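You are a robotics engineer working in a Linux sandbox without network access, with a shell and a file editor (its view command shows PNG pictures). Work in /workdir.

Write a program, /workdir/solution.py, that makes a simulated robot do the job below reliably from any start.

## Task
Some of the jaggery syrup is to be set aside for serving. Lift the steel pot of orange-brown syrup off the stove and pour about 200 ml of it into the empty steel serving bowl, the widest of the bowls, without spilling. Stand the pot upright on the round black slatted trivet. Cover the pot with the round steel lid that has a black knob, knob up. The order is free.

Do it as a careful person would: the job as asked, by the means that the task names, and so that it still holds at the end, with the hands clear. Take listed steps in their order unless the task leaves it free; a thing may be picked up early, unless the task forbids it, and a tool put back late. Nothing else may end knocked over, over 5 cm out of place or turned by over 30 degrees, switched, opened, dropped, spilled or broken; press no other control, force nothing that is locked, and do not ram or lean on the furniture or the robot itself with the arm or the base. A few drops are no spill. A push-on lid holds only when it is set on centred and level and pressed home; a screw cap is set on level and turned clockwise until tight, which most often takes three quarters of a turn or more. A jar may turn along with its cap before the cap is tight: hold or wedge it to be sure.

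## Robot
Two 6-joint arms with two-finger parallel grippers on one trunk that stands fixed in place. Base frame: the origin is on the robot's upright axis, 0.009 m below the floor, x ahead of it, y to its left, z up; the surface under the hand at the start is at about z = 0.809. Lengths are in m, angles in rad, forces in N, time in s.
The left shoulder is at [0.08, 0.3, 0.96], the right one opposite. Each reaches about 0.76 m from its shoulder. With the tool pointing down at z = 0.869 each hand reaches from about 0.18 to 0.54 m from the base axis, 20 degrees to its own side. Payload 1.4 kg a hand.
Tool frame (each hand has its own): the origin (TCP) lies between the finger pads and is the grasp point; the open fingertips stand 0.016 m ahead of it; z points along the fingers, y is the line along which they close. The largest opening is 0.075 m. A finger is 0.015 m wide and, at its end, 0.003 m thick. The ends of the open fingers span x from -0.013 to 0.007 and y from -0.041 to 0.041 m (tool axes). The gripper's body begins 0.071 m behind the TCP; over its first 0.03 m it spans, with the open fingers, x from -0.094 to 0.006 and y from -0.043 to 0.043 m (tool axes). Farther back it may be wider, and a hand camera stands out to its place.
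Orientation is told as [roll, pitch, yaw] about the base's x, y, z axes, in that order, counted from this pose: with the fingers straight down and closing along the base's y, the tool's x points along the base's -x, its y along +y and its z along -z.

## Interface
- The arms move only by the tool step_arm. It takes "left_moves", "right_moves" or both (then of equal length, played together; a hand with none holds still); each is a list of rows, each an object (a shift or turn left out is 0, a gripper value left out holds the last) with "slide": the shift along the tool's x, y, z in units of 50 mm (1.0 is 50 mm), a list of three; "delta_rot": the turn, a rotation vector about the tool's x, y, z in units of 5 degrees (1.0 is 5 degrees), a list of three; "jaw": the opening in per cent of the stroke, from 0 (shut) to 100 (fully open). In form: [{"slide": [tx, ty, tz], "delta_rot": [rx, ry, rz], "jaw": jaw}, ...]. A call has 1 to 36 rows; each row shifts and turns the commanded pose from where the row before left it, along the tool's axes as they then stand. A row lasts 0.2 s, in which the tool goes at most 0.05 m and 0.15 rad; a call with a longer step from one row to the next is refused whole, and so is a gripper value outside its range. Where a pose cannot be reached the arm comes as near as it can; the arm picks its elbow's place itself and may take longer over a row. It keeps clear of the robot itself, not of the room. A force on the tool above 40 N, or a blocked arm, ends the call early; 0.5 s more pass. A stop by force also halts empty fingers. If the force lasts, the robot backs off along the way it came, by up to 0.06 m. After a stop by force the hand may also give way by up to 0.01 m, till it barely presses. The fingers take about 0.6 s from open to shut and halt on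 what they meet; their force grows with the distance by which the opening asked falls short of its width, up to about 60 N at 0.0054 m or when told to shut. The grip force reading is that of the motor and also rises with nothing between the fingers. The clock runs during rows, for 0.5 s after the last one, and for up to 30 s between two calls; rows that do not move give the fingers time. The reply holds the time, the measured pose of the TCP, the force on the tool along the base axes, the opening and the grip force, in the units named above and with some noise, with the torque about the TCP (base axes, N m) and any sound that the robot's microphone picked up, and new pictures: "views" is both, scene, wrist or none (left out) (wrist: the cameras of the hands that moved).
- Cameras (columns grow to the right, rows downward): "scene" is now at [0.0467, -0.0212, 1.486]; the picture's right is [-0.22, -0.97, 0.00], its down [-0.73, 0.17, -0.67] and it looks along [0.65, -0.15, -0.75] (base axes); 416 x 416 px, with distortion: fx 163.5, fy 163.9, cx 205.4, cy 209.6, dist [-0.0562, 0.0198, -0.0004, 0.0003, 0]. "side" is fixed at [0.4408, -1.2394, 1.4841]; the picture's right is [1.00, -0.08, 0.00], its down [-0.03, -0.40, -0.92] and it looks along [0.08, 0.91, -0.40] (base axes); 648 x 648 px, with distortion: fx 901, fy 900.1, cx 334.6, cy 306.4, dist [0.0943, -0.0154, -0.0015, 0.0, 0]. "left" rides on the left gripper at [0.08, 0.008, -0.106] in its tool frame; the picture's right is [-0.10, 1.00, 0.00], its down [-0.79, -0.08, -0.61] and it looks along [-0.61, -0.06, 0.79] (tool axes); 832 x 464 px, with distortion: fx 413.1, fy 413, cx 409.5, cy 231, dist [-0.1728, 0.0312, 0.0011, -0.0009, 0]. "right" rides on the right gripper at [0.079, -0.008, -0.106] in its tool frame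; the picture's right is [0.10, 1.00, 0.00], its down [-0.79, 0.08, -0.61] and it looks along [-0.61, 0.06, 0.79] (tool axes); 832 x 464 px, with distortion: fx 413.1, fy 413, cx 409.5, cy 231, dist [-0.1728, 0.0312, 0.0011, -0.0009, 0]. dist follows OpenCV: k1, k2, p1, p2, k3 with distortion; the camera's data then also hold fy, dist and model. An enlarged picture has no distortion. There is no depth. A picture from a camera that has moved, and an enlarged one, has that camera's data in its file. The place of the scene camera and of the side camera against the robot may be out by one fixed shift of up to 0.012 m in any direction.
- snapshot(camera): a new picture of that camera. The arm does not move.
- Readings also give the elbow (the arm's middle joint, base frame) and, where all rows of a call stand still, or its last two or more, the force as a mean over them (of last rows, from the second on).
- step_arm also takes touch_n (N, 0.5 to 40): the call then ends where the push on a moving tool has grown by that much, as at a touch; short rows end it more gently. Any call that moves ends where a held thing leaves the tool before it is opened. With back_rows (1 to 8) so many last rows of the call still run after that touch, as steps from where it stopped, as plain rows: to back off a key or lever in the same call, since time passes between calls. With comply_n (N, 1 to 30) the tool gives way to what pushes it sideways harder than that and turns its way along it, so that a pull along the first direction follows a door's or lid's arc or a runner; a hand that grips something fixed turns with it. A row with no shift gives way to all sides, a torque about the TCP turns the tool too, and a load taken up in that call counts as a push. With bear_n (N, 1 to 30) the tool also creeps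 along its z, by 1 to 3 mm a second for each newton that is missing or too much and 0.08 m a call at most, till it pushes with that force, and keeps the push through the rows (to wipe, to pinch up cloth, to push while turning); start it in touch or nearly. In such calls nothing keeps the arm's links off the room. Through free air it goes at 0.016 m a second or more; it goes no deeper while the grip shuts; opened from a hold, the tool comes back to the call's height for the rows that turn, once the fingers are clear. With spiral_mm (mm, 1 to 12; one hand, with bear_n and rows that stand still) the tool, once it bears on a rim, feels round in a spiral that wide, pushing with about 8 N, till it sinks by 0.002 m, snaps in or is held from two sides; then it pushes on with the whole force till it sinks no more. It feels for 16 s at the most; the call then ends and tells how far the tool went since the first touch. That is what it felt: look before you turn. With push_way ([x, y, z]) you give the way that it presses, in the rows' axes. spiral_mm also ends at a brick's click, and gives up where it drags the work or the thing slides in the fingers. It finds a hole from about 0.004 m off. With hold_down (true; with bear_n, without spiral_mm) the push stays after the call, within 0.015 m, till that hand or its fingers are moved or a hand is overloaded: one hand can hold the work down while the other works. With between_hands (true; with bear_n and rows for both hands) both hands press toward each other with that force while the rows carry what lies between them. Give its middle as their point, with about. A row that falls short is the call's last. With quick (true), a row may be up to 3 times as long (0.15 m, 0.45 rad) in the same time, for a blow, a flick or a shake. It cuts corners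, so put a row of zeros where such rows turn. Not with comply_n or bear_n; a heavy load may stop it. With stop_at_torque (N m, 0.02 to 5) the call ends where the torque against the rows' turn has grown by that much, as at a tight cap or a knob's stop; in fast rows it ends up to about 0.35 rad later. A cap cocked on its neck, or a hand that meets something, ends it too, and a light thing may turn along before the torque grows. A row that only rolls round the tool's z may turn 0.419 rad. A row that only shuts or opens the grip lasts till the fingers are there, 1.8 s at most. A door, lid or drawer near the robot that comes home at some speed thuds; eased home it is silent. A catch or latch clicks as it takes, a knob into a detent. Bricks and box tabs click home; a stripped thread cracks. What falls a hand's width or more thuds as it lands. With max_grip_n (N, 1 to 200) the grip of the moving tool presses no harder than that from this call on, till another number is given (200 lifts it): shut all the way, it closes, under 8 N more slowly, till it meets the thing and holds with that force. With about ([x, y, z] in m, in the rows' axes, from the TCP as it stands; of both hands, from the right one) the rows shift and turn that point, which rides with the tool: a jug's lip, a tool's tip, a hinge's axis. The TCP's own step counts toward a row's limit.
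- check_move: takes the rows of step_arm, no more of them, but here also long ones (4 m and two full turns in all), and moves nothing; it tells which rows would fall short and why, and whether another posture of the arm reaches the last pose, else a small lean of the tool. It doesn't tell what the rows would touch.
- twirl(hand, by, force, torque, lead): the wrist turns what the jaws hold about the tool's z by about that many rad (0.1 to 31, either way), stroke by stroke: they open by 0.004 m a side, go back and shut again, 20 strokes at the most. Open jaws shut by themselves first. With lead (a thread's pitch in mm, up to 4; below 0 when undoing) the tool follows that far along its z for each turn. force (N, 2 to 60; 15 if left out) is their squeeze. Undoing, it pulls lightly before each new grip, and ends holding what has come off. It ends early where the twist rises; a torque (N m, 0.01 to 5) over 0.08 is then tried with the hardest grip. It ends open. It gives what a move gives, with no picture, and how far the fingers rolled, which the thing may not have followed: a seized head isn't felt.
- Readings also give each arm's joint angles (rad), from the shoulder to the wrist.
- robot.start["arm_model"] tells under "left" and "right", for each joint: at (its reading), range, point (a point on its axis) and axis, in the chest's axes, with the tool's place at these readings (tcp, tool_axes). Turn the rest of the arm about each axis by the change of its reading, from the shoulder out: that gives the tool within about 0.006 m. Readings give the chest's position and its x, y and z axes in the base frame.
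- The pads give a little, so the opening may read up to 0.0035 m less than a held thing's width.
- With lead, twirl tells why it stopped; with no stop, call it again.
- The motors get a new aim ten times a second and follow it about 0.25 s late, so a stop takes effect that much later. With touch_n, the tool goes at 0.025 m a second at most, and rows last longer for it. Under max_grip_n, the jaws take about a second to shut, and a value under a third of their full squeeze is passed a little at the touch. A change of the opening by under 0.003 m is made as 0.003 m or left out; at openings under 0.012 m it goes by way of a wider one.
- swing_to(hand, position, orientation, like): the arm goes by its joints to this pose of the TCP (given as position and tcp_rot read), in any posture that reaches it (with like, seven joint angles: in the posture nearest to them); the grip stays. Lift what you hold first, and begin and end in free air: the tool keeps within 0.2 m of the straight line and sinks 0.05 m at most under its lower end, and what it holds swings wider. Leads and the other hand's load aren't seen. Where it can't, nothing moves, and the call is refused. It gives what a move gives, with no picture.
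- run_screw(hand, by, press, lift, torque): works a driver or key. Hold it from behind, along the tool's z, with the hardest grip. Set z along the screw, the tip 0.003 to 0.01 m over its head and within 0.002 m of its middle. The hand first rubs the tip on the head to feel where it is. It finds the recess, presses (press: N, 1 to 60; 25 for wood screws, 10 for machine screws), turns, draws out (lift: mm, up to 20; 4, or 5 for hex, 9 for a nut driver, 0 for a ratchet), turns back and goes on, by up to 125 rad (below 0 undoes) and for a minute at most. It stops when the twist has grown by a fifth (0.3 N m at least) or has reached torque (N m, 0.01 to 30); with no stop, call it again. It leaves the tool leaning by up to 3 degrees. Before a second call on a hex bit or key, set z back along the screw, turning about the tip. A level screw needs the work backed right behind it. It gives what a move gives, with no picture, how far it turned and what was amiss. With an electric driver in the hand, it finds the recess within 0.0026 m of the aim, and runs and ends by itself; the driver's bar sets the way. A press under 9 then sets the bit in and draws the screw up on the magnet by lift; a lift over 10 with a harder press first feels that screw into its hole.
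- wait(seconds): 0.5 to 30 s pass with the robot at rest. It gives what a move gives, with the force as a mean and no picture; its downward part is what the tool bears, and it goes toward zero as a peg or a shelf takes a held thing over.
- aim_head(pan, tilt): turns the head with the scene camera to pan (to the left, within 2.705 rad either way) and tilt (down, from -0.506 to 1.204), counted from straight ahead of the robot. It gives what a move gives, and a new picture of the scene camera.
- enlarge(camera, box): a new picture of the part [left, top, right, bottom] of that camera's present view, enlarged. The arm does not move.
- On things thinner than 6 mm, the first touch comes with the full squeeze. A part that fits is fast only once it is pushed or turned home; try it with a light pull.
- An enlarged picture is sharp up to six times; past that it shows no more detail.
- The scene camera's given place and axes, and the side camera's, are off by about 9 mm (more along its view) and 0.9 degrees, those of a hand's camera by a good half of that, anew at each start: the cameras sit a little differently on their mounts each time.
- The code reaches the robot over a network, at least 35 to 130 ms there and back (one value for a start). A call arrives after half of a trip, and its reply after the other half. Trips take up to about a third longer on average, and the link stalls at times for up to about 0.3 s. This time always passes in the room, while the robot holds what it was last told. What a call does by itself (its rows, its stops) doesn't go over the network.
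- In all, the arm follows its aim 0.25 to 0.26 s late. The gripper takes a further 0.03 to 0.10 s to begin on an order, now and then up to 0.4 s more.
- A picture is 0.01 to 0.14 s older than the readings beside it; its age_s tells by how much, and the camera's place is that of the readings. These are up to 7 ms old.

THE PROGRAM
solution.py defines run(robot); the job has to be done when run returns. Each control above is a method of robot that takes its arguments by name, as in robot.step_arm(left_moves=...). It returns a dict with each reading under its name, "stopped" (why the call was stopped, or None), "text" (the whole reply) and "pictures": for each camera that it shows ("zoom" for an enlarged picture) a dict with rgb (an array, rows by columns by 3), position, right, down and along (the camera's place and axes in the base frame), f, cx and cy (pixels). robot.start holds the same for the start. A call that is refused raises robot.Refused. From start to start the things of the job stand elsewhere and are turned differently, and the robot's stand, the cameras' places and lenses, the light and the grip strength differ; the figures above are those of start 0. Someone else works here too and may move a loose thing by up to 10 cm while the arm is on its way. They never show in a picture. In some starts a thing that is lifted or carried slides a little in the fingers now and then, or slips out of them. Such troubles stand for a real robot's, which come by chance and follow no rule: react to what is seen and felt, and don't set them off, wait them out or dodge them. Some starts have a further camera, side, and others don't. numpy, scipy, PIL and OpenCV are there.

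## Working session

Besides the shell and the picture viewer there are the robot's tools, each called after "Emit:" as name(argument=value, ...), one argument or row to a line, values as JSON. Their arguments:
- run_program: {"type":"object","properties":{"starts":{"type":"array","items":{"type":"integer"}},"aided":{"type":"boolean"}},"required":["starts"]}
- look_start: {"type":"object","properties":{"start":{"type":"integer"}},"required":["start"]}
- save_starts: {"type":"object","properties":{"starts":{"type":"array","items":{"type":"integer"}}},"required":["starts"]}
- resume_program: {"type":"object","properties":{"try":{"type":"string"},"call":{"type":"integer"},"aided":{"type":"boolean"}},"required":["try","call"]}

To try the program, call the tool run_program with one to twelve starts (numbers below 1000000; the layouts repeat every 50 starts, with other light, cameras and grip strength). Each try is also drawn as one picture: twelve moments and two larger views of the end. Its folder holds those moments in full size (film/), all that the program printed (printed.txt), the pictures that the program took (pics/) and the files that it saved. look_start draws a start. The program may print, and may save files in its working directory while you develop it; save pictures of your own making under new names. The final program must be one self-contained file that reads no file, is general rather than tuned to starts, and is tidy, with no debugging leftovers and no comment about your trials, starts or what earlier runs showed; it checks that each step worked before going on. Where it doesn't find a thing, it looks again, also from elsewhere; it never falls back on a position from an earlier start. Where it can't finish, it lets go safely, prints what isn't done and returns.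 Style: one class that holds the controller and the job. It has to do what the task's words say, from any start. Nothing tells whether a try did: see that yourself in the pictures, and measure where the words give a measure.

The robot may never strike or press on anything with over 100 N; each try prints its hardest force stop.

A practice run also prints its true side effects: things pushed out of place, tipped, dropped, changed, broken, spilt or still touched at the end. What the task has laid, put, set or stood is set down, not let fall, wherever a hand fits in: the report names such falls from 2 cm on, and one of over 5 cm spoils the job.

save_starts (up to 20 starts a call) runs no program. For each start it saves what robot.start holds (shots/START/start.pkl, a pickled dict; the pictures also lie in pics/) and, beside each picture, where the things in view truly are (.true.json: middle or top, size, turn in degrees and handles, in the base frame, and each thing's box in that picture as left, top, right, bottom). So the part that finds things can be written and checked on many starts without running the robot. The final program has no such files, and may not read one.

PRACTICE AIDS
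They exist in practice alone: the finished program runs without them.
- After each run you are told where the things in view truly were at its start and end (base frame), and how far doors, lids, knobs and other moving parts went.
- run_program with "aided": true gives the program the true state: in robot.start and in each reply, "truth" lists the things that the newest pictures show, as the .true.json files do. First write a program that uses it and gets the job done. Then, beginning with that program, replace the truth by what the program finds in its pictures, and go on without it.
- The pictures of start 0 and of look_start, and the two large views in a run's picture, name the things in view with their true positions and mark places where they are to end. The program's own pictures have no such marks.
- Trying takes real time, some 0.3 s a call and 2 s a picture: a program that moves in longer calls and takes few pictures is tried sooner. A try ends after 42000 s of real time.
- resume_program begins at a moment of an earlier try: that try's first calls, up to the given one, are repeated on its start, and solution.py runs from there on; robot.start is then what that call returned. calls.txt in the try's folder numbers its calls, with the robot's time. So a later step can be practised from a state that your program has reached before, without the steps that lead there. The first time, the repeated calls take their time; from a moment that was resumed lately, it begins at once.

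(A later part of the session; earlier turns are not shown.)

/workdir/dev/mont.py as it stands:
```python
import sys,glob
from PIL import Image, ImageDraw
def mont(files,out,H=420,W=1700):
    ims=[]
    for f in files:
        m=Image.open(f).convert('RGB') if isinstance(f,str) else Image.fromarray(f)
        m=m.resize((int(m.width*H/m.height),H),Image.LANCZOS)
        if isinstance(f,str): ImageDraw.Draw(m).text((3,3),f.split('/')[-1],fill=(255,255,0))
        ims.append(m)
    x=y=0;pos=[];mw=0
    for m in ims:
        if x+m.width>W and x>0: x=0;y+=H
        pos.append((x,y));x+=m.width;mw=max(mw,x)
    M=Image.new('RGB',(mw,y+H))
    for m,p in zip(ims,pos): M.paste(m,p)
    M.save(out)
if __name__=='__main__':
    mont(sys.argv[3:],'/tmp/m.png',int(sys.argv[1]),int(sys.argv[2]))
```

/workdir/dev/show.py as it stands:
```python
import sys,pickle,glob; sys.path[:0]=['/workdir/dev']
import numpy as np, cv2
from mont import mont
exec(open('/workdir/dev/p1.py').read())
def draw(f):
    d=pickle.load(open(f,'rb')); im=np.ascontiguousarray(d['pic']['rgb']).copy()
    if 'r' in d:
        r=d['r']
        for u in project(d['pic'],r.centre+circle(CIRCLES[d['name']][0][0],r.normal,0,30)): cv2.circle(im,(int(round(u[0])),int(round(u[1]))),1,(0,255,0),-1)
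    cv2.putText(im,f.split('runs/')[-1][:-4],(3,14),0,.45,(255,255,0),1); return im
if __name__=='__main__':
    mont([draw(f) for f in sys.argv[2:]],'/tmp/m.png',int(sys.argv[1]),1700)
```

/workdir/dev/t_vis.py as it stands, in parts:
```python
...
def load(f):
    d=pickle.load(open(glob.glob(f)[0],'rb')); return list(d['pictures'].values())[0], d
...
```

```bash
cd /workdir && cat > solution.py <<'E'
import numpy as np
from scipy.spatial.transform import Rotation
def run(robot):
    def show(r): print(r['time_s'], r['left_position'], r['left_finger_gap'], r['left_grip_force'], r['stopped'])
    for k in range(12):
        r = robot.wait(seconds=0.5); show(r)
    R = Rotation.from_euler('xyz', r['left_tcp_rot']).as_matrix() @ np.diag([-1., 1, -1])
    for k in range(14):
        d = np.array([0, 0, -0.07 * (-1) ** k]) @ R / 0.05
        s = np.diff((1 - np.cos(np.linspace(0, np.pi, 10))) / 2)
        r = robot.step_arm(left_moves=[{'slide': (d * w).tolist()} for w in s]); show(r)
        if r['stopped']: break
E
grep -n -v ' fit ' runs/011_start7/log.txt | cut -c1-210 | sed -n 14,45p
```

```text
21:>> grasp # 25 ['pot', 0.0]
23:>> lift # 27 [0.05]
24:PROBE grasp [0 14 85] n [-0.01 0.99 -0.15] seen 0.42 gap 0.0029 force 55.0 TRUE [0.753, 0.021, 0.975] tilt 1 yaw -86.0 [0.937, 1.014]
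25:    #29 mv l t44.4 to [0.663 0.018 1.024] room 32 err [1 2 1] dq [-0.1 0 0.4 -1.3 0.3 0.2] s [-1 -1 -1 1 -1 -1] W 8.5 F [1.7, -0.9, -11.0] gap 0.0029
26:    #30 mv l t47.0 to [0.655 0.018 1.056] room 32 err [2 -1 -7] dq [-0.1 0.7 0.2 -0.7 -0.3 0.1] s [1 -1 -1 1 1 -1] W 8.7 F [1.0, -0.7, -11.6] gap 0.0029
27:    #31 mv l t48.8 to [0.638 0.018 1.066] room 32 err [0 -1 -3] dq [-0 0.2 -0.3 1 -0.5 0.2] s [1 -1 1 1 1 1] W 9.4 F [7.5, -5.8, -8.3] gap 0.0029
29:    #33 mv l t50.8 to [0.634 0.018 1.069] room 31 err [-0 -1 5] dq [0.1 -0.2 0 -0.8 0 0.1] s [1 -1 1 -1 1 -1] W 9.0 F [8.8, -6.2, -8.7] gap 0.0029
31:>> carry_pot_over # 34 [-0.3935506157650025]
32:    #35 mv l t52.4 to [0.633 0.018 1.065] room 31 err [-1 -0 2] dq [0.1 -0.1 0.4 -1.3 0.3 -0.2] s [1 1 1 -1 1 -1] W 8.3 F [-1.9, 1.9, -6.6] gap 0.0029
33:    #36 mv l t56.6 to [0.508 0.118 1.065] room 26 err [-0 3 -1] dq [-0.3 -0.2 0.2 0.2 -0 0] s [-1 -1 1 -1 -1 -1] W 8.4 F [9.0, -5.7, -9.3] gap 0.0029
36:  #39 SYRUP None tilt 0.0 t 56.6 W 8.42
37:>> carry_pot_over # 39 [np.float64(-0.6283185307179586)]
38:    #40 mv l t58.4 to [0.508 0.121 1.063] room 25 err [1 -0 -4] dq [-0 0.4 -0 0.1 -0.1 0.2] s [0 1 1 -1 1 -1] W 8.6 F [-2.3, 0.6, -3.0] gap 0.0029
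39:    #41 mv l t64.5 to [0.37 -0.252 1.063] room 29 err [-0 0 1] dq [-0 -0.2 0.1 0.1 -0.2 0.2] s [1 1 -1 1 1 1] W 8.8 F [-2.5, 7.6, -9.2] gap 0.0029
41:    #43 mv l t67.3 to [0.369 -0.254 0.991] room 36 err [-1 -1 1] dq [0.2 -0.1 -0.1 0.1 0.2 -0.3] s [0 1 1 -1 -1 1] W 8.6 F [1.5, -2.9, -6.1] gap 0.0029
43:    #45 mv l t69.4 to [0.37 -0.255 0.962] room 32 err [-1 -0 -1] dq [0.1 0 -0 0.2 0 0.3] s [0 1 1 -1 1 -1] W 8.8 F [0.9, -0.5, -5.7] gap 0.0029
44:    #47 mv l t74.5 to [0.37 -0.255 0.98] room 31 err [0 -1 2] dq [-0 -0 -0.1 0 -0.1 -0.2] s [-1 -1 -1 1 1 -1] W 8.7 F [0.5, -1.0, -11.1] gap 0.0029
45:>> carry_pot_over # 47 [-0.3935506157650025]
46:    #48 mv l t76.7 to [0.37 -0.255 1.067] room 31 err [1 1 1] dq [-0.1 -0.1 0.2 -0.4 0.2 0.1] s [-1 -1 -1 1 1 1] W 8.6 F [3.1, -8.0, -11.8] gap 0.0051
47:    #49 mv l t82.9 to [0.509 0.116 1.067] room 27 err [-0 -1 3] dq [0.1 -0.1 -0.1 -0.5 0.1 -0.2] s [-1 -1 1 -1 -1 -1] W 8.3 F [1.9, -2.8, -9.5] gap 0.0053
50:XX carry_pot_over RuntimeError('the pot is not to be seen in the hand')
51:XX pour RuntimeError('the pot is not to be seen in the hand')
52:>> pour # 50 []
53:>> carry_pot_over # 50 [-0.3935506157650025]
54:    #51 mv l t84.5 to [0.508 0.115 1.067] room 27 err [-0 -0 -5] dq [0.1 0.1 -0 1.1 0.1 -0.2] s [-1 1 1 1 -1 1] W 8.7 F [2.9, -1.0, -8.0] gap 0.0053
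55:    #52 mv l t85.8 to [0.509 0.116 1.067] room 27 err [-1 1 4] dq [-0.1 -0.5 0.1 -0.3 -0.2 0.1] s [-1 -1 1 -1 -1 1] W 8.6 F [1.7, -2.5, -10.7] gap 0.0053
58:XX carry_pot_over RuntimeError('the pot is not to be seen in the hand')
59:XX pour RuntimeError('the pot is not to be seen in the hand')
60:>> pour # 53 []
61:>> carry_pot_over # 53 [-0.3935506157650025]
62:    #54 mv l t87.4 to [0.508 0.117 1.067] room 27 err [1 -1 -4] dq [0 0.6 -0.1 0 -0 0.1] s [-1 1 1 1 -1 0] W 8.6 F [-0.2, -0.5, -5.9] gap 0.0053
63:    #55 mv l t88.6 to [0.509 0.116 1.067] room 27 err [-1 1 -4] dq [0.1 -0 0.1 0.7 0.4 0] s [0 -1 0 1 1 -1] W 8.9 F [0.9, 0.1, -13.6] gap 0.0053
```

Emit:
resume_program(
  try="011_start9",
  call=42,
)

```text
start 9: the program ran to its end; ended at 83 s after 13 calls; force stops 0; side effects: spilled 315 ml or g; syrup pot was dropped, not set down; something was spilt; picture: runs/013_start9/film.png
truly, at the start (base frame, m): steel pot middle [0.769, -0.045, 0.984], turned -96.0 degrees; steel serving bowl middle [0.44, -0.184, 0.829], turned 102.0 degrees; trivet middle [0.421, 0.014, 0.81], turned 180.0 degrees; steel pot lid middle [0.436, 0.307, 0.815], turned -166.0 degrees; rear burner knob middle [0.597, -0.254, 0.857], turned to 0.0 degrees (shut 0.0, open 170.0); wire strainer middle [0.651, 0.331, 0.826], turned -93.0 degrees; left burner knob middle [0.614, -0.09, 0.857], turned to 0.0 degrees (shut 0.0, open 170.0); pot tongs middle [0.741, 0.226, 0.807], turned -88.0 degrees; pan support middle [0.723, -0.493, 0.926], turned -96.0 degrees; burner head middle [0.723, -0.493, 0.919], turned -96.0 degrees; tongs arm middle [0.759, 0.212, 0.809], turned to 9.0 degrees (shut 0.0, open 32.0); pressure cooker middle [0.693, -0.549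, 1.005], turned -118.0 degrees
truly, at the end (base frame, m): steel pot middle [0.303, -0.233, 0.839], turned -94.0 degrees; steel serving bowl middle [0.454, -0.164, 0.829], turned 102.0 degrees; trivet middle [0.421, 0.014, 0.81], turned 180.0 degrees; steel pot lid middle [0.436, 0.307, 0.815], turned -166.0 degrees; rear burner knob middle [0.597, -0.254, 0.857], turned to 0.0 degrees (shut 0.0, open 170.0); right burner knob middle [0.58, -0.418, 0.857], turned to 0.0 degrees (shut 0.0, open 170.0); left burner knob middle [0.614, -0.09, 0.857], turned to 0.0 degrees (shut 0.0, open 170.0)
truly, parts that move: rear burner knob turns from 0 (shut) to 170 (open) degrees: 0 at the start, 0 to 0 on the way, 0 at the end; left burner knob turns from 0 (shut) to 170 (open) degrees: 0 at the start, 0 to 0 on the way, 0 at the end; tongs arm turns from 0 (shut) to 32 (open) degrees: 9 at the start, 9 to 9 on the way, 9 at the end; right burner knob turns from 0 (shut) to 170 (open) degrees: 0 at the start, 0 to 0 on the way, 0 at the end
68.6 [0.3163, -0.2117, 1.0562] 0.0026 54.1 None
69.6 [0.3163, -0.2117, 1.0562] 0.0026 53.9 None
70.7 [0.3163, -0.2117, 1.0562] 0.0026 54.0 None
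71.7 [0.3163, -0.2117, 1.0562] 0.0026 53.5 None
72.8 [0.3163, -0.2117, 1.0562] 0.0026 53.6 None
73.8 [0.3163, -0.2117, 1.0562] 0.0026 54.2 None
74.9 [0.3163, -0.2117, 1.0562] 0.0026 54.3 None
75.9 [0.3163, -0.2117, 1.0562] 0.0026 54.0 None
77.0 [0.3163, -0.2117, 1.0562] 0.0026 54.3 None
78.0 [0.3163, -0.2117, 1.0562] 0.0026 53.8 None
79.0 [0.3163, -0.2117, 1.0562] 0.0026 54.1 None
80.1 [0.3163, -0.2117, 1.0562] 0.0026 53.6 None
82.5 [0.3226, -0.2258, 1.0736] 0.0 41.4 stopped in row 8 (left hand): the held thing left the tool; the commanded pose is now the measured one
```

```bash
cd /workdir && cat > solution.py <<'E'
import numpy as np
from scipy.spatial.transform import Rotation
def run(robot):
    def show(r): print(r['time_s'], r['left_position'], r['left_finger_gap'], r['left_grip_force'], r['stopped'])
    r = robot.start
    R = Rotation.from_euler('xyz', r['left_tcp_rot']).as_matrix() @ np.diag([-1., 1, -1])
    for k in range(16):
        d = np.array([0, 0.008, 0]) @ R / 0.05
        r = robot.step_arm(left_moves=[{'slide': (d / 2).tolist()}] * 2); show(r)
        if r['stopped'] or r['left_finger_gap'] < .001: break
E
```

```text
(no output)
```

Emit:
resume_program(
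  try="011_start9",
  call=42,
)

```text
start 9: the program ran to its end; ended at 83 s after 16 calls; force stops 0; side effects: syrup pot is still touched; picture: runs/014_start9/film.png
truly, at the start (base frame, m): steel pot middle [0.769, -0.045, 0.984], turned -96.0 degrees; steel serving bowl middle [0.44, -0.184, 0.829], turned 102.0 degrees; trivet middle [0.421, 0.014, 0.81], turned 180.0 degrees; steel pot lid middle [0.436, 0.307, 0.815], turned -166.0 degrees; rear burner knob middle [0.597, -0.254, 0.857], turned to 0.0 degrees (shut 0.0, open 170.0); wire strainer middle [0.651, 0.331, 0.826], turned -93.0 degrees; left burner knob middle [0.614, -0.09, 0.857], turned to 0.0 degrees (shut 0.0, open 170.0); pot tongs middle [0.741, 0.226, 0.807], turned -88.0 degrees; pan support middle [0.723, -0.493, 0.926], turned -96.0 degrees; burner head middle [0.723, -0.493, 0.919], turned -96.0 degrees; tongs arm middle [0.759, 0.212, 0.809], turned to 9.0 degrees (shut 0.0, open 32.0); pressure cooker middle [0.693, -0.549, 1.005], turned -118.0 degrees
truly, at the end (base frame, m): steel pot middle [0.373, -0.144, 0.989], turned -130.0 degrees; steel serving bowl middle [0.44, -0.184, 0.829], turned 102.0 degrees; trivet middle [0.421, 0.014, 0.81], turned 180.0 degrees; steel pot lid middle [0.436, 0.307, 0.815], turned -166.0 degrees; left burner knob middle [0.614, -0.09, 0.857], turned to 0.0 degrees (shut 0.0, open 170.0); rear burner knob middle [0.597, -0.254, 0.857], turned to 0.0 degrees (shut 0.0, open 170.0)
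truly, parts that move: rear burner knob turns from 0 (shut) to 170 (open) degrees: 0 at the start, 0 to 0 on the way, 0 at the end; left burner knob turns from 0 (shut) to 170 (open) degrees: 0 at the start, 0 to 0 on the way, 0 at the end; tongs arm turns from 0 (shut) to 32 (open) degrees: 9 at the start, 9 to 9 on the way, 9 at the end
68.5 [0.3159, -0.2074, 1.0453] 0.0026 54.3 None
69.4 [0.3161, -0.2005, 1.0389] 0.0026 53.7 None
70.4 [0.3157, -0.1939, 1.041] 0.0026 53.5 None
71.3 [0.3141, -0.1847, 1.0373] 0.0026 54.2 None
72.3 [0.314, -0.1779, 1.0372] 0.0026 54.4 None
73.2 [0.3137, -0.1695, 1.0379] 0.0026 54.3 None
74.2 [0.3136, -0.1619, 1.0355] 0.0026 54.0 None
75.1 [0.3134, -0.1535, 1.0345] 0.0026 54.1 None
76.0 [0.3119, -0.1455, 1.0334] 0.0026 54.1 None
77.0 [0.3126, -0.1377, 1.0317] 0.0026 54.6 None
77.9 [0.3124, -0.1282, 1.0312] 0.0026 54.3 None
78.9 [0.3131, -0.1212, 1.0294] 0.0026 54.1 None
79.8 [0.3122, -0.1135, 1.0281] 0.0026 53.9 None
80.8 [0.3119, -0.1048, 1.0275] 0.0026 53.4 None
81.7 [0.3125, -0.0969, 1.0262] 0.0026 54.1 None
82.7 [0.3117, -0.0888, 1.0245] 0.0026 54.4 None
```

```bash
cd /workdir && cat > solution.py <<'E'
import numpy as np
from scipy.spatial.transform import Rotation
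def run(robot):
    def show(r): print(r['time_s'], r['left_position'], r['left_finger_gap'], r['left_grip_force'], r['stopped'])
    r = robot.start
    R = Rotation.from_euler('xyz', r['left_tcp_rot']).as_matrix() @ np.diag([-1., 1, -1])
    for k in range(6):
        d = np.array([0.07 * (-1) ** k, 0, 0]) / 0.05
        s = np.diff((1 - np.cos(np.linspace(0, np.pi, 10))) / 2)
        r = robot.step_arm(left_moves=[{'slide': (d * w).tolist()} for w in s]); show(r)
        if r['stopped']: break
E
```

```text
(no output)
```

Emit:
resume_program(
  try="011_start9",
  call=42,
)

```text
start 9: the program ran to its end; ended at 82 s after 6 calls; force stops 0; side effects: syrup pot is still touched; picture: runs/015_start9/film.png
truly, at the start (base frame, m): steel pot middle [0.769, -0.045, 0.984], turned -96.0 degrees; steel serving bowl middle [0.44, -0.184, 0.829], turned 102.0 degrees; trivet middle [0.421, 0.014, 0.81], turned 180.0 degrees; steel pot lid middle [0.436, 0.307, 0.815], turned -166.0 degrees; rear burner knob middle [0.597, -0.254, 0.857], turned to 0.0 degrees (shut 0.0, open 170.0); wire strainer middle [0.651, 0.331, 0.826], turned -93.0 degrees; left burner knob middle [0.614, -0.09, 0.857], turned to 0.0 degrees (shut 0.0, open 170.0); pot tongs middle [0.741, 0.226, 0.807], turned -88.0 degrees; pan support middle [0.723, -0.493, 0.926], turned -96.0 degrees; burner head middle [0.723, -0.493, 0.919], turned -96.0 degrees; tongs arm middle [0.759, 0.212, 0.809], turned to 9.0 degrees (shut 0.0, open 32.0); pressure cooker middle [0.693, -0.549, 1.005], turned -118.0 degrees
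truly, at the end (base frame, m): steel pot middle [0.38, -0.267, 1.023], turned -130.0 degrees; steel serving bowl middle [0.44, -0.184, 0.829], turned 102.0 degrees; trivet middle [0.421, 0.014, 0.81], turned 180.0 degrees; steel pot lid middle [0.436, 0.307, 0.815], turned -166.0 degrees; rear burner knob middle [0.597, -0.254, 0.857], turned to 0.0 degrees (shut 0.0, open 170.0); left burner knob middle [0.614, -0.09, 0.857], turned to 0.0 degrees (shut 0.0, open 170.0)
truly, parts that move: rear burner knob turns from 0 (shut) to 170 (open) degrees: 0 at the start, 0 to 0 on the way, 0 at the end; left burner knob turns from 0 (shut) to 170 (open) degrees: 0 at the start, 0 to 0 on the way, 0 at the end; tongs arm turns from 0 (shut) to 32 (open) degrees: 9 at the start, 9 to 9 on the way, 9 at the end
69.9 [0.3537, -0.1565, 1.0264] 0.0026 54.3 None
72.2 [0.3151, -0.2121, 1.0571] 0.0026 54.5 None
74.6 [0.3551, -0.1564, 1.026] 0.0026 54.0 None
76.9 [0.3155, -0.2123, 1.0581] 0.0026 54.1 None
79.3 [0.3542, -0.1566, 1.0284] 0.0026 54.0 None
81.6 [0.3162, -0.2118, 1.0587] 0.0026 54.3 None
```

```bash
cd /workdir && cat > solution.py <<'E'
import numpy as np
from scipy.spatial.transform import Rotation
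def run(robot):
    def show(r): print(r['time_s'], r['left_position'], r['left_finger_gap'], r['left_grip_force'], r['stopped'])
    r = robot.start
    R = Rotation.from_euler('xyz', r['left_tcp_rot']).as_matrix() @ np.diag([-1., 1, -1])
    for dz, n in ((-.07, 34), (.07, 34), (.04, 9), (-.04, 9), (.07, 9), (-.07, 9), (.07, 6), (-.07, 6), (.07, 4), (-.07, 4)):
        d = np.array([0, 0, dz]) @ R / 0.05
        s = np.diff((1 - np.cos(np.linspace(0, np.pi, n + 1))) / 2)
        r = robot.step_arm(left_moves=[{'slide': (d * w).tolist()} for w in s]); print(dz, n, end=' '); show(r)
        if r['stopped']: break
E
```

```text
(no output)
```

Emit:
resume_program(
  try="011_start9",
  call=42,
)

```text
start 9: the program ran to its end; ended at 98 s after 10 calls; force stops 0; side effects: syrup pot is still touched; picture: runs/016_start9/film.png
truly, at the start (base frame, m): steel pot middle [0.769, -0.045, 0.984], turned -96.0 degrees; steel serving bowl middle [0.44, -0.184, 0.829], turned 102.0 degrees; trivet middle [0.421, 0.014, 0.81], turned 180.0 degrees; steel pot lid middle [0.436, 0.307, 0.815], turned -166.0 degrees; rear burner knob middle [0.597, -0.254, 0.857], turned to 0.0 degrees (shut 0.0, open 170.0); wire strainer middle [0.651, 0.331, 0.826], turned -93.0 degrees; left burner knob middle [0.614, -0.09, 0.857], turned to 0.0 degrees (shut 0.0, open 170.0); pot tongs middle [0.741, 0.226, 0.807], turned -88.0 degrees; pan support middle [0.723, -0.493, 0.926], turned -96.0 degrees; burner head middle [0.723, -0.493, 0.919], turned -96.0 degrees; tongs arm middle [0.759, 0.212, 0.809], turned to 9.0 degrees (shut 0.0, open 32.0); pressure cooker middle [0.693, -0.549, 1.005], turned -118.0 degrees
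truly, at the end (base frame, m): steel pot middle [0.364, -0.263, 0.999], turned -130.0 degrees; steel serving bowl middle [0.44, -0.184, 0.829], turned 102.0 degrees; trivet middle [0.421, 0.014, 0.81], turned 180.0 degrees; steel pot lid middle [0.436, 0.307, 0.815], turned -166.0 degrees; rear burner knob middle [0.597, -0.254, 0.857], turned to 0.0 degrees (shut 0.0, open 170.0); left burner knob middle [0.614, -0.09, 0.857], turned to 0.0 degrees (shut 0.0, open 170.0); right burner knob middle [0.58, -0.418, 0.857], turned to 0.0 degrees (shut 0.0, open 170.0)
truly, parts that move: rear burner knob turns from 0 (shut) to 170 (open) degrees: 0 at the start, 0 to 0 on the way, 0 at the end; left burner knob turns from 0 (shut) to 170 (open) degrees: 0 at the start, 0 to 0 on the way, 0 at the end; tongs arm turns from 0 (shut) to 32 (open) degrees: 9 at the start, 9 to 9 on the way, 9 at the end; right burner knob turns from 0 (shut) to 170 (open) degrees: 0 at the start, 0 to 0 on the way, 0 at the end
-0.07 34 74.9 [0.3199, -0.2265, 0.9951] 0.0026 54.3 None
0.07 34 82.2 [0.3165, -0.2156, 1.0381] 0.0026 54.5 None
0.04 9 84.6 [0.316, -0.2088, 1.0757] 0.0026 53.5 None
-0.04 9 86.9 [0.3158, -0.2141, 1.0637] 0.0026 54.2 None
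0.07 9 89.3 [0.3133, -0.205, 1.1062] 0.0026 54.4 None
-0.07 9 91.6 [0.3151, -0.2139, 1.065] 0.0026 53.9 None
0.07 6 93.4 [0.3126, -0.2042, 1.1095] 0.0026 54.4 None
-0.07 6 95.1 [0.3152, -0.214, 1.0615] 0.0026 53.8 None
0.07 4 96.5 [0.3118, -0.2056, 1.1143] 0.0026 54.1 None
-0.07 4 97.8 [0.3136, -0.2137, 1.0626] 0.0062 53.7 None
```

```bash
cd /workdir; grep -h PROBE runs/011_start{2,3,4,5,6,7,8,9,10,11}/log.txt | cut -c1-90; grep -v ' fit ' runs/011_start10/log.txt | cut -c1-150 | sed -n 20,28p; cat > solution.py <<'E'
import numpy as np
from scipy.spatial.transform import Rotation
def run(robot):
    def show(r): print(r['time_s'], r['left_position'], r['left_finger_gap'], r['left_grip_force'], r['stopped'])
    r = robot.start
    R = Rotation.from_euler('xyz', r['left_tcp_rot']).as_matrix() @ np.diag([-1., 1, -1])
    for dz, n in ((-.07, 9), (.07, 9), (.07, 6), (-.07, 6), (.07, 4), (-.07, 4), (.1, 4), (-.1, 4), (.12, 4), (-.12, 4), (.09, 3), (-.09, 3), (.09, 2), (-.09, 2)):
        d = np.array([0, 0, dz]) @ R / 0.05
        s = np.diff((1 - np.cos(np.linspace(0, np.pi, n + 1))) / 2)
        r = robot.step_arm(left_moves=[{'slide': (d * w).tolist()} for w in s]); print(dz, n, end=' '); show(r)
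        if r['stopped'] or r['left_finger_gap'] > .005: break
E
```

```text
PROBE grasp [-1 13 89] n [-0.01 0.99 -0.14] seen 0.39 gap 0.0026 force 52.2 TRUE [0.784, 0
PROBE grasp [-2 15 89] n [-0.02 0.99 -0.16] seen 0.41 gap 0.0026 force 50.4 TRUE [0.766, 0
PROBE grasp [2 14 90] n [-0.01 0.99 -0.14] seen 0.35 gap 0.0028 force 54.1 TRUE [0.773, -0
PROBE grasp [1 14 87] n [-0.01 0.99 -0.14] seen 0.35 gap 0.0026 force 57.4 TRUE [0.752, -0
PROBE grasp [6 14 86] n [-0.03 0.99 -0.14] seen 0.43 gap 0.0029 force 55.8 TRUE [0.747, -0
PROBE grasp [0 14 85] n [-0.01 0.99 -0.15] seen 0.42 gap 0.0029 force 55.0 TRUE [0.753, 0.
PROBE grasp [4 14 88] n [-0.02 0.99 -0.15] seen 0.34 gap 0.0027 force 49.6 TRUE [0.748, -0
PROBE grasp [-1 13 85] n [-0.01 0.99 -0.14] seen 0.38 gap 0.0026 force 54.2 TRUE [0.774, -
PROBE grasp [2 14 86] n [-0 0.99 -0.15] seen 0.42 gap 0.0025 force 56.4 TRUE [0.774, -0.01
PROBE grasp [-11 10 92] n [-0.05 0.99 -0.13] seen 0.30 gap 0.0027 force 54.4 TRUE [0.804, 
    #32 mv l t50.3 to [0.664 -0.019 1.078] room 10 err [1 -1 -5] dq [-0.1 0.1 0.4 0.2 -0.8 0.3] s [-1 -1 1 -1 1 0] W 8.3 F [8.3, -7.4, -9.6] gap 0.002
    #34 mv l t52.3 to [0.663 -0.015 1.081] room 20 err [0 2 8] dq [-0.1 -0 -1.4 0.7 0.3 0.7] s [-1 -1 1 -1 1 -1] W 8.8 F [17.3, -15.1, -6.6] gap 0.002
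>> carry_pot_over # 35 [-0.4053650831704448]
    #36 mv l t53.9 to [0.664 -0.013 1.078] room 21 err [-1 2 11] dq [-0 -0.5 -0.3 -1 0.4 -0.3] s [-1 0 1 -1 1 -1] W 8.1 F [-4.8, 3.8, -7.2] gap 0.003
    #37 mv l t58.1 to [0.537 0.088 1.078] room 25 err [-1 1 -4] dq [-0 -0.1 0.3 0.6 0.2 -0.2] s [-1 -1 1 -1 -1 -1] W 8.4 F [7.1, -4.9, -9.6] gap 0.003
  #40 SYRUP None tilt 0.0 t 58.1 W 8.39
>> carry_pot_over # 40 [np.float64(-0.7330382858376184)]
    #41 mv l t59.7 to [0.536 0.089 1.076] room 24 err [1 -0 -7] dq [-0 0.6 -0 0.6 -0 0.2] s [-1 1 1 -1 0 -1] W 8.8 F [1.2, 0.1, -5.9] gap 0.003
    #42 mv l t66.1 to [0.308 -0.269 1.076] room 27 err [-1 -0 -5] dq [0 0 0.4 0.4 -0.3 0.4] s [1 1 -1 1 1 1] W 9.3 F [-1.8, 10.5, -9.1] gap 0.003
```

Emit:
resume_program(
  try="011_start10",
  call=42,
)

```text
start 10: the program ran to its end; ended at 87 s after 14 calls; force stops 0; side effects: syrup pot is still touched; picture: runs/017_start10/film.png
truly, at the start (base frame, m): steel pot middle [0.772, -0.013, 0.985], turned -93.0 degrees; steel serving bowl middle [0.446, -0.25, 0.83], turned -17.0 degrees; trivet middle [0.447, 0.0, 0.811], turned 66.0 degrees; steel pot lid middle [0.452, 0.32, 0.817], turned -179.0 degrees; rear burner knob middle [0.61, -0.23, 0.858], turned to 0.0 degrees (shut 0.0, open 170.0); wire strainer middle [0.635, 0.357, 0.827], turned -90.0 degrees; left burner knob middle [0.619, -0.065, 0.858], turned to 0.0 degrees (shut 0.0, open 170.0); pot tongs middle [0.731, 0.256, 0.809], turned -85.0 degrees; tongs arm middle [0.749, 0.244, 0.81], turned to 9.0 degrees (shut 0.0, open 32.0); pan support middle [0.747, -0.462, 0.927], turned -93.0 degrees; burner head middle [0.747, -0.462, 0.921], turned -93.0 degrees; pressure cooker middle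 [0.72, -0.52, 1.006], turned -115.0 degrees
truly, at the end (base frame, m): steel pot middle [0.372, -0.327, 1.022], turned -137.0 degrees; steel serving bowl middle [0.446, -0.25, 0.83], turned -17.0 degrees; trivet middle [0.447, 0.0, 0.811], turned 66.0 degrees; steel pot lid middle [0.452, 0.32, 0.817], turned -179.0 degrees; rear burner knob middle [0.61, -0.23, 0.858], turned to 0.0 degrees (shut 0.0, open 170.0); left burner knob middle [0.619, -0.065, 0.858], turned to 0.0 degrees (shut 0.0, open 170.0)
truly, parts that move: rear burner knob turns from 0 (shut) to 170 (open) degrees: 0 at the start, 0 to 0 on the way, 0 at the end; left burner knob turns from 0 (shut) to 170 (open) degrees: 0 at the start, 0 to 0 on the way, 0 at the end; tongs arm turns from 0 (shut) to 32 (open) degrees: 9 at the start, 9 to 9 on the way, 9 at the end
-0.07 9 68.5 [0.3107, -0.2835, 1.003] 0.003 56.6 None
0.07 9 70.8 [0.3082, -0.2737, 1.0494] 0.003 56.9 None
0.07 6 72.6 [0.3027, -0.2653, 1.1187] 0.003 57.0 None
-0.07 6 74.4 [0.3056, -0.2718, 1.0737] 0.003 56.6 None
0.07 4 75.7 [0.3026, -0.2627, 1.1228] 0.003 57.0 None
-0.07 4 77.1 [0.3059, -0.2717, 1.0725] 0.003 56.6 None
0.1 4 78.5 [0.303, -0.2596, 1.1555] 0.003 56.7 None
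-0.1 4 79.8 [0.3061, -0.2713, 1.0736] 0.003 56.9 None
0.12 4 81.2 [0.3004, -0.2547, 1.1812] 0.003 56.8 None
-0.12 4 82.5 [0.3043, -0.2717, 1.0723] 0.003 57.1 None
0.09 3 83.7 [0.3014, -0.2598, 1.1471] 0.003 57.2 None
-0.09 3 85.0 [0.3065, -0.2737, 1.0736] 0.003 57.1 None
0.09 2 86.0 [0.3031, -0.2613, 1.1442] 0.003 56.8 None
-0.09 2 86.9 [0.3061, -0.2718, 1.0736] 0.003 56.9 None
```

```bash
cd /workdir; cat > solution.py <<'E'
import numpy as np
from scipy.spatial.transform import Rotation
def run(robot):
    def rot(r): return Rotation.from_euler('xyz', r['left_tcp_rot']).as_matrix() @ np.diag([-1., 1, -1])
    def show(r):
        t = [t for t in robot.snapshot(camera='left')['truth'] if t['name'] == 'steel pot'][0]
        print(r['time_s'], np.round((np.array(t['centre']) - r['left_position']) @ rot(r) * 1000), 'dip', round(-np.degrees(np.arcsin(rot(r)[2, 2])), 1), t['tilt'], r['left_finger_gap'], r['stopped'])
    r = robot.start; show(r)
    r = robot.step_arm(left_moves=[{'delta_rot': [-0.2, 0, 0]}] * 15); show(r)
    for dz, n in ((-.07, 9), (.07, 9), (.07, 6), (-.07, 6), (.07, 4), (-.07, 4)) * 3:
        d = np.array([0, 0, dz]) @ rot(r) / 0.05
        s = np.diff((1 - np.cos(np.linspace(0, np.pi, n + 1))) / 2)
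        r = robot.step_arm(left_moves=[{'slide': (d * w).tolist()} for w in s]); print(dz, n, end=' '); show(r)
        if r['stopped'] or r['left_finger_gap'] > .005: break
E
```

```text
(no output)
```

Emit:
resume_program(
  try="011_start9",
  call=42,
  aided=true,
)

```text
start 9: the program ran to its end; ended at 105 s after 39 calls; force stops 0; side effects: syrup pot is still touched; picture: runs/018_start9/film.png
truly, at the start (base frame, m): steel pot middle [0.769, -0.045, 0.984], turned -96.0 degrees; steel serving bowl middle [0.44, -0.184, 0.829], turned 102.0 degrees; trivet middle [0.421, 0.014, 0.81], turned 180.0 degrees; steel pot lid middle [0.436, 0.307, 0.815], turned -166.0 degrees; rear burner knob middle [0.597, -0.254, 0.857], turned to 0.0 degrees (shut 0.0, open 170.0); wire strainer middle [0.651, 0.331, 0.826], turned -93.0 degrees; left burner knob middle [0.614, -0.09, 0.857], turned to 0.0 degrees (shut 0.0, open 170.0); pot tongs middle [0.741, 0.226, 0.807], turned -88.0 degrees; pan support middle [0.723, -0.493, 0.926], turned -96.0 degrees; burner head middle [0.723, -0.493, 0.919], turned -96.0 degrees; tongs arm middle [0.759, 0.212, 0.809], turned to 9.0 degrees (shut 0.0, open 32.0); pressure cooker middle [0.693, -0.549, 1.005], turned -118.0 degrees
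truly, at the end (base frame, m): steel pot middle [0.397, -0.271, 1.056], turned -122.0 degrees; steel serving bowl middle [0.44, -0.184, 0.829], turned 102.0 degrees; trivet middle [0.421, 0.014, 0.81], turned 180.0 degrees; steel pot lid middle [0.436, 0.307, 0.815], turned -166.0 degrees; rear burner knob middle [0.597, -0.254, 0.857], turned to 0.0 degrees (shut 0.0, open 170.0); right burner knob middle [0.58, -0.418, 0.857], turned to 0.0 degrees (shut 0.0, open 170.0); left burner knob middle [0.614, -0.09, 0.857], turned to 0.0 degrees (shut 0.0, open 170.0)
truly, parts that move: rear burner knob turns from 0 (shut) to 170 (open) degrees: 0 at the start, 0 to 0 on the way, 0 at the end; left burner knob turns from 0 (shut) to 170 (open) degrees: 0 at the start, 0 to 0 on the way, 0 at the end; tongs arm turns from 0 (shut) to 32 (open) degrees: 9 at the start, 9 to 9 on the way, 9 at the end; right burner knob turns from 0 (shut) to 170 (open) degrees: 0 at the start, 0 to 0 on the way, 0 at the end
67.5 [ -6. -23.  89.] dip 9.1 1 0.0026 None
71.1 [ -5. -20.  85.] dip -6.3 15 0.0026 None
-0.07 9 73.5 [  1. -22.  84.] dip -6.3 14 0.0026 None
0.07 9 75.9 [  1. -23.  84.] dip -6.7 15 0.0029 None
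0.07 6 77.7 [  1. -22.  85.] dip -6.0 14 0.0029 None
-0.07 6 79.5 [  0. -21.  84.] dip -7.0 15 0.0029 None
0.07 4 80.9 [  1. -22.  85.] dip -6.5 15 0.0029 None
-0.07 4 82.3 [ -0. -21.  84.] dip -6.6 15 0.0029 None
-0.07 9 84.8 [  2. -21.  83.] dip -6.3 14 0.0029 None
0.07 9 87.2 [  2. -23.  84.] dip -6.6 15 0.0029 None
0.07 6 89.0 [  0. -22.  85.] dip -6.0 14 0.0029 None
-0.07 6 90.8 [  0. -21.  84.] dip -7.0 15 0.0029 None
0.07 4 92.2 [  0. -22.  84.] dip -6.4 14 0.0029 None
-0.07 4 93.6 [ -1. -21.  84.] dip -6.7 15 0.0029 None
-0.07 9 96.0 [  1. -21.  84.] dip -6.2 14 0.0029 None
0.07 9 98.4 [  3. -23.  85.] dip -6.8 15 0.0029 None
0.07 6 100.2 [  1. -22.  85.] dip -5.9 14 0.0029 None
-0.07 6 102.0 [ -0. -22.  83.] dip -6.9 15 0.0029 None
0.07 4 103.4 [  1. -22.  85.] dip -6.4 14 0.0029 None
-0.07 4 104.8 [  0. -22.  83.] dip -6.8 15 0.0029 None
```

```bash
cd /workdir; cat dev/lay.py; cat dev/plan.py; python3 -c "
import pickle;s=pickle.load(open('shots/0/start.pkl','rb'));print(s['arm_model']['left']['range'])"
```

```text
import json, numpy as np
def layout(s):
    T={}
    for c in ['scene','side','left','right']:
        for t in json.load(open(f'/workdir/shots/{s}/pics/000_{c}.true.json'))['things']: T.setdefault(t['name'],t)
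    return T
from lib import *
from lay import layout
rad=np.radians
def vik(hand,p,R):
    s = 1 if hand == 'right' else -1
    z=R[...,2]; x=R[...,0]
    W = p - 0.1666 * z - 0.0437 * x - np.array([0.06, -0.3 * s, 0.96])
    az=np.arctan2(W[...,1],W[...,0]); f=np.stack([np.cos(az),np.sin(az),0*az],-1); l=np.cross(UP,f)
    side=np.arcsin((z*l).sum(-1)); dip=np.arctan2(-z[...,2],(z*f).sum(-1))
    rw=np.hypot(W[...,0],W[...,1]); r=rw-0.02-0.0739*np.cos(dip); h=W[...,2]+0.0739*np.sin(dip)
    a,b=0.264,0.2523; d=np.hypot(r,h); dd=np.clip(d,0.02,a+b-1e-6)
    e1=np.arctan2(h,r)+np.arccos((a*a+dd*dd-b*b)/(2*a*dd)); e2=np.arctan2(h,r)-np.arccos((b*b+dd*dd-a*a)/(2*b*dd))
    q2=np.pi/2-e1; q3=1.811-e2-q2; q4=np.pi/2+dip-q2-q3
    x0=-f*np.sin(dip)[...,None]-UP*np.cos(dip)[...,None]; y0=np.cross(z,x0)
    roll=np.arctan2((x*y0).sum(-1),(x*x0).sum(-1))
    return np.stack([s*az,q2,q3,q4,np.pi/2-s*side,s*roll],-1),a+b-d,rw
def ok(h,c,Rp,roll):
    q,m,rw=vik(h,c+Rp@np.array([-0.089,0,-0.001]),Rp@tool_R(0,rad(10),roll))
    return np.min([np.degrees(np.minimum(q-LO,HI-q).min(-1))-5,np.degrees(q[...,3]-LO[3])-15,m*1000,75-abs(np.degrees(q[...,4])-90),(rw-0.14)*500],0)
Z=lambda a: Rot.from_rotvec(a[:,None]*UP).as_matrix()
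H=lambda a: np.stack([np.cos(a),np.sin(a),0*a],-1)
for s in range(30):
    T=layout(s); pot=np.array(T['steel pot']['centre'])+[0,0,.037]; b=np.array(T['steel serving bowl']['centre'])+[0,0,.0275]; t=np.array(T['trivet']['centre'])+[0,0,.0075]
    line=f'{s:2d} '
    for h,roll in (('right',rad(90)),('left',rad(90))):
        a=rad(np.arange(-180,180,2.))
        m=ok(h,pot+[0,0,.03],Z(a),roll); line+=f'| {h} pick {m.max():3.0f} '
        for phi in (0,30,60,90,120):
            m=1e9
            for tilt in (15,30,48):
                Rt=Rot.from_rotvec(H(a+np.pi/2)*rad(tilt)).as_matrix(); c=b+[0,0,0.085-tilt*.0006]-np.einsum('nij,nj->ni',Rt,H(a))*0.09-H(a)*0.005
                m=np.minimum(m,ok(h,c,Rt@Z(a-rad(phi)),roll))
            line+=f'{phi}:{m.max():3.0f}@{np.degrees(a[m.argmax()]):4.0f} '
        m=ok(h,t+[0,0,.074],Z(a),roll); line+=f'set {m.max():3.0f}@{np.degrees(a[m.argmax()]):4.0f} '
    print(line)
[[-2.58309, 3.01942], [-1.53589, 2.05949], [0.0, 0.0], [0.03491, 3.05433], [-1.53589, 1.53589], [0.03491, 3.10669], [-2.05949, 2.05949]]
```

View /workdir/runs/018_start9/film.png

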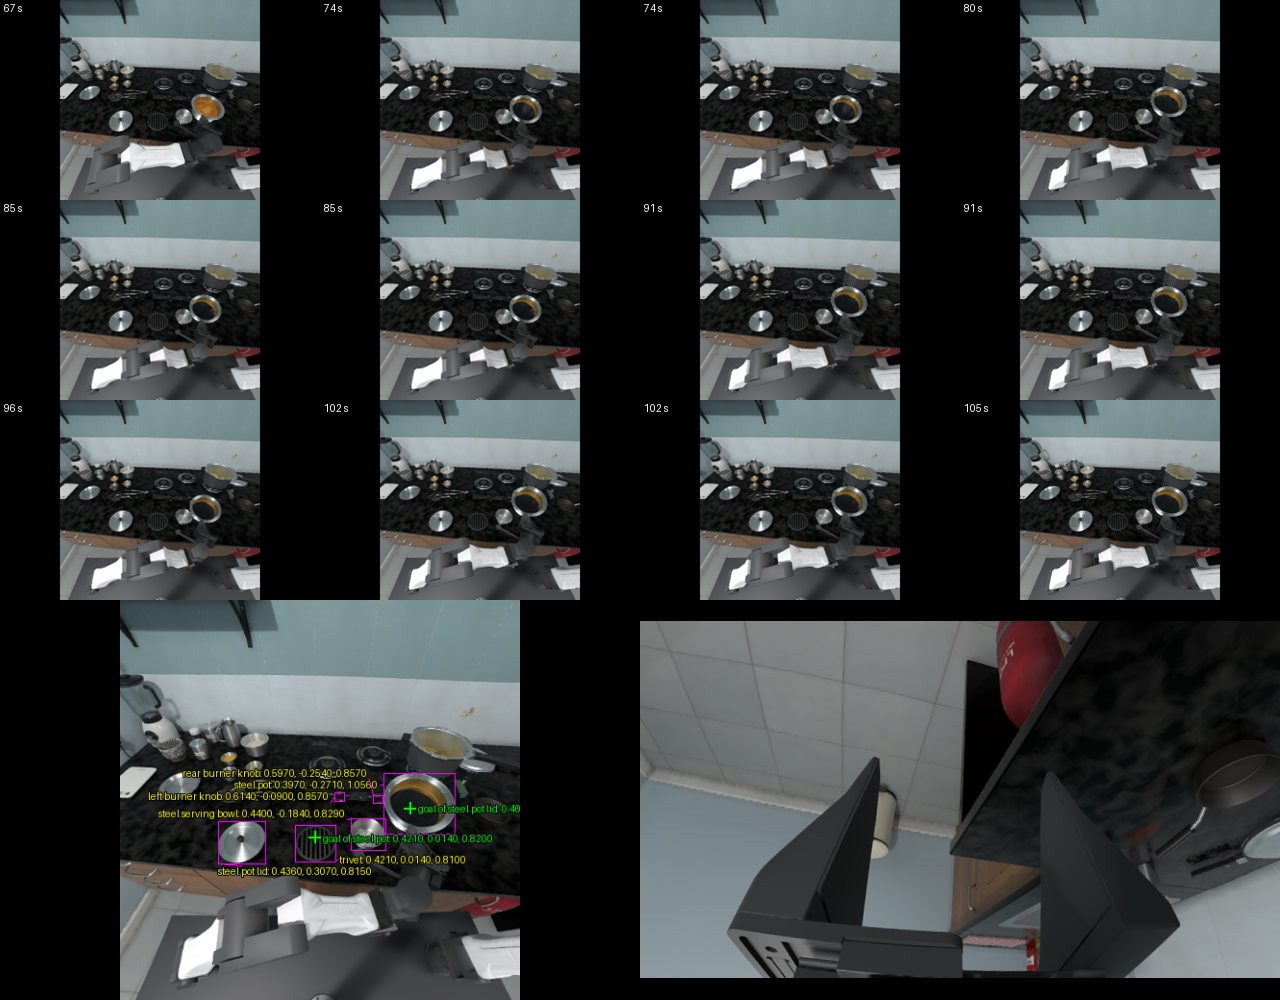

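```bash
cd /workdir && sed -n '/>> cover_pot/,$p' runs/011_start2/log.txt | cut -c1-175 | head -32; python3 - <<'E'
import pickle,glob
last=None
for f in sorted(glob.glob('runs/011_start2/f*.pkl')):
    t=pickle.load(open(f,'rb'))['truth']
    if 'wire strainer' in t:
        c=t['wire strainer']['centre'],t['wire strainer'].get('yaw')
        if c!=last: print(f,t['wire strainer'] if last is None else c, t.get('steel pot lid',{}).get('centre'))
        last=c
E
```

```text
>> cover_pot # 74 []
>> take_lid # 74 []
  #76 fit lid [0.4683 0.28 0.7944] d [-2 -0 0] n [-0.1 -0.1] lean 0.1 seen 1.00 TRUE [0.48, 0.284, 0.818] tilt 0 yaw -87.0 [0.805, 0.832]
    #78 mv l t129.9 to [0.539 0.277 1.15] room 56 err [-1 2 1] dq [-0.2 0.2 -0.6 0.8 -0 0.3] s [1 1 -1 -1 0 1] W 0.0 F [-3.2, 0.5, -1.7] gap 0.0746
    #79 mv l t133.8 to [0.449 0.281 0.892] room 56 err [1 -1 1] dq [0.4 -0.4 0.5 -1 0.4 -0.2] s [1 1 1 -1 0 -1] W 0.0 F [-3.0, 0.3, -0.2] gap 0.0746
  #80 fit lid [0.5305 0.3053 0.8068] d [62 25 12] n [1 2.8] lean 3.0 seen 0.94 TRUE [0.532, 0.308, 0.818] tilt 0 yaw -87.0 [0.805, 0.832]
    #81 mv l t136.0 to [0.513 0.31 0.868] room 58 err [-3 1 -0] dq [0 -0.2 0.2 0.4 0.4 0.2] s [-1 1 -1 1 -1 -1] W 0.0 F [-5.9, -0.5, -0.5] gap 0.0746
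  #82 fit lid [0.5328 0.3074 0.8101] d [1 -2 1] n [1 2.9] lean 3.1 seen 0.73 TRUE [0.532, 0.308, 0.818] tilt 0 yaw -87.0 [0.805, 0.832]
    #84 mv l t140.4 to [0.53 0.311 0.828] room 63 err [0 -1 1] dq [0 -0.1 -0.1 0.2 -0.4 -0.3] s [1 1 -1 -1 -1 -1] W 0.0 F [-4.6, 0.5, 0.7] gap 0.0528
>> grasp # 84 ['lid', -0.04846668556926027]
  #86 fit lid [0.4855 0.2798 0.7944] d [17 -0 0] n [-0.1 -0.1] lean 0.1 seen 0.10 TRUE [0.532, 0.31, 0.818] tilt 0 yaw -87.0 [0.805, 0.832]
  #87 fit lid [0.5217 0.3061 0.7934] d [-14 -3 -18] n [-0.2 -0.2] lean 0.3 seen 0.75 TRUE [0.532, 0.31, 0.818] tilt 0 yaw -87.0 [0.805, 0.832]
>> lift # 87 [np.float64(0.12900070717741519)]
    #88 mv l t144.8 to [0.532 0.309 0.838] room 62 err [1 -1 0] dq [0.1 0.3 -0.5 0.4 -0 -0.1] s [1 -1 -1 1 -1 -1] W 1.7 F [-0.5, -0.4, -2.7] gap 0.0244
    #89 mv l t147.4 to [0.524 0.31 0.87] room 57 err [1 0 -1] dq [-0.1 0.1 0.2 -0.5 -0.1 -0.2] s [-1 -1 -1 1 -1 0] W 1.3 F [0.7, -0.5, -4.3] gap 0.0244
    #90 mv l t150.1 to [0.507 0.311 0.959] room 39 err [0 -0 -1] dq [0 0 0.1 -0.1 0 0.1] s [-1 -1 -1 1 -1 -1] W 1.3 F [0.1, -0.1, -4.7] gap 0.0244
  #91 fit lid [0.4966 0.3058 0.9211] d [-0 -1 -1] n [0.1 0.1] lean 0.2 seen 0.74 TRUE [0.507, 0.31, 0.946] tilt 0 yaw -87.0 [0.932, 0.96]
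    #92 mv l t153.3 to [0.5 0.246 0.961] room 36 err [-0 1 1] dq [-0.2 0 -0.3 0.4 -0.3 0.1] s [1 1 -1 1 -1 -1] W 1.1 F [-5.1, 0.8, -2.5] gap 0.0244
  #93 fit lid [0.4897 0.2436 0.9253] d [1 3 1] n [0.3 -0.3] lean 0.4 seen 0.82 TRUE [0.501, 0.247, 0.95] tilt 1 yaw -110.0 [0.935, 0.964]
  #94 fit pot [0.5192 0.0702 0.8784] d [-0 0 -0] n [0.1 -0] lean 0.1 seen 0.88 TRUE [0.531, 0.074, 0.857] tilt 0 yaw -87.0 [0.82, 0.894]
    #95 mv l t157.7 to [0.529 0.074 0.955] room 32 err [-1 -1 2] dq [0.2 -0.1 -0.2 0.2 0.2 -0.1] s [1 1 -1 1 1 1] W 1.1 F [0.6, -0.6, 0.4] gap 0.0244
  #96 fit lid [0.5183 0.0674 0.9196] d [-0 -2 -1] n [-0.2 0.2] lean 0.3 seen 0.71 TRUE [0.53, 0.071, 0.944] tilt 0 yaw -111.0 [0.929, 0.958]
    #97 mv l t159.5 to [0.53 0.076 0.932] room 37 err [2 0 -0] dq [-0.1 0.2 -0.3 -0.1 0 -0.2] s [-1 1 1 -1 1 0] W 1.0 F [-6.8, 2.8, -3.3] gap 0.0244
  #98 fit lid [0.5196 0.0682 0.8955] d [-1 -2 0] n [-0.2 0.2] lean 0.3 seen 0.71 TRUE [0.531, 0.072, 0.92] tilt 0 yaw -111.0 [0.906, 0.934]
>> set_down # 98 []
    #99 mv l t162.4 to [0.531 0.078 0.918] room 40 err [2 -0 2] dq [-0.1 -0.1 -0.2 -0.2 0.1 0.1] s [-1 1 1 -1 1 -1] W 1.0 F [-0.1, 0.3, 0.8] gap 0.0244
    #100 mv l t166.2 to [0.531 0.078 0.912] room 41 err [1 -0 3] dq [0 -0.2 -0.2 -0.1 0.1 -0.1] s [0 1 1 -1 0 -1] W 0.0 F [-3.5, 1.1, 1.8] gap 0.0244
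>> withdraw # 100 ['lid']
    #103 mv l t171.1 to [0.503 0.096 0.977] room 33 err [2 -1 2] dq [-0.1 0 -0.4 -0.2 -0.2 -0.1] s [-1 -1 -1 1 -1 -1] W 0.0 F [0.0, 0.2, -2.0] gap 0.0525
>> park # 103 []
    #104 mv l t172.5 to [0.492 0.104 1] room 30 err [-1 0 -2] dq [0.1 -0.1 0.5 -0.2 0.2 0.1] s [-1 -1 1 1 -1 -1] W 0.0 F [5.7, -4.1, 1.4] gap 0.0525
  #107 fit lid [0.5213 0.0703 0.8795] d [3 0 -4] n [0.1 0.1] lean 0.1 seen 0.94 TRUE [0.533, 0.074, 0.904] tilt 0 yaw -111.0 [0.89, 0.917]
runs/011_start2/f037_pot.pkl {'name': 'wire strainer', 'centre': [0.604, 0.434, 0.829], 'size': [0.278, 0.106, 0.049], 'yaw': -84.0, 'tilt': 0, 'foot_top_z': [0.805, 0.854]} [0.48, 0.284, 0.818]
runs/011_start2/f091_lid.pkl ([0.604, 0.423, 0.818], -85.0) [0.507, 0.31, 0.946]
```

```bash
cd /workdir && python3 dev/show.py 420 runs/011_start2/f076_lid.pkl runs/011_start2/f080_lid.pkl runs/011_start2/f093_lid.pkl; python3 - <<'E'
import pickle,glob
for f in sorted(glob.glob('runs/011_start2/f*.pkl'))[-12:]:
    t=pickle.load(open(f,'rb'))['truth']
    print(f[-14:],t.get('wire strainer'))
E
```

```text
2/f074_pot.pkl None
2/f076_lid.pkl None
2/f080_lid.pkl {'name': 'wire strainer', 'centre': [0.604, 0.434, 0.829], 'size': [0.278, 0.106, 0.049], 'yaw': -84.0, 'tilt': 0, 'foot_top_z': [0.805, 0.854]}
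2/f082_lid.pkl {'name': 'wire strainer', 'centre': [0.604, 0.434, 0.829], 'size': [0.278, 0.106, 0.049], 'yaw': -84.0, 'tilt': 0, 'foot_top_z': [0.805, 0.854]}
2/f086_lid.pkl {'name': 'wire strainer', 'centre': [0.604, 0.434, 0.829], 'size': [0.278, 0.106, 0.049], 'yaw': -84.0, 'tilt': 0, 'foot_top_z': [0.805, 0.854]}
2/f087_lid.pkl {'name': 'wire strainer', 'centre': [0.604, 0.434, 0.829], 'size': [0.278, 0.106, 0.049], 'yaw': -84.0, 'tilt': 0, 'foot_top_z': [0.805, 0.854]}
2/f091_lid.pkl {'name': 'wire strainer', 'centre': [0.604, 0.423, 0.818], 'size': [0.278, 0.106, 0.049], 'yaw': -85.0, 'tilt': 14, 'foot_top_z': [0.761, 0.876]}
2/f093_lid.pkl {'name': 'wire strainer', 'centre': [0.604, 0.423, 0.818], 'size': [0.278, 0.106, 0.049], 'yaw': -85.0, 'tilt': 14, 'foot_top_z': [0.761, 0.876]}
2/f094_pot.pkl {'name': 'wire strainer', 'centre': [0.604, 0.423, 0.818], 'size': [0.278, 0.106, 0.049], 'yaw': -85.0, 'tilt': 14, 'foot_top_z': [0.761, 0.876]}
2/f096_lid.pkl {'name': 'wire strainer', 'centre': [0.604, 0.423, 0.818], 'size': [0.278, 0.106, 0.049], 'yaw': -85.0, 'tilt': 14, 'foot_top_z': [0.761, 0.876]}
2/f098_lid.pkl {'name': 'wire strainer', 'centre': [0.604, 0.423, 0.818], 'size': [0.278, 0.106, 0.049], 'yaw': -85.0, 'tilt': 14, 'foot_top_z': [0.761, 0.876]}
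2/f107_lid.pkl None
```

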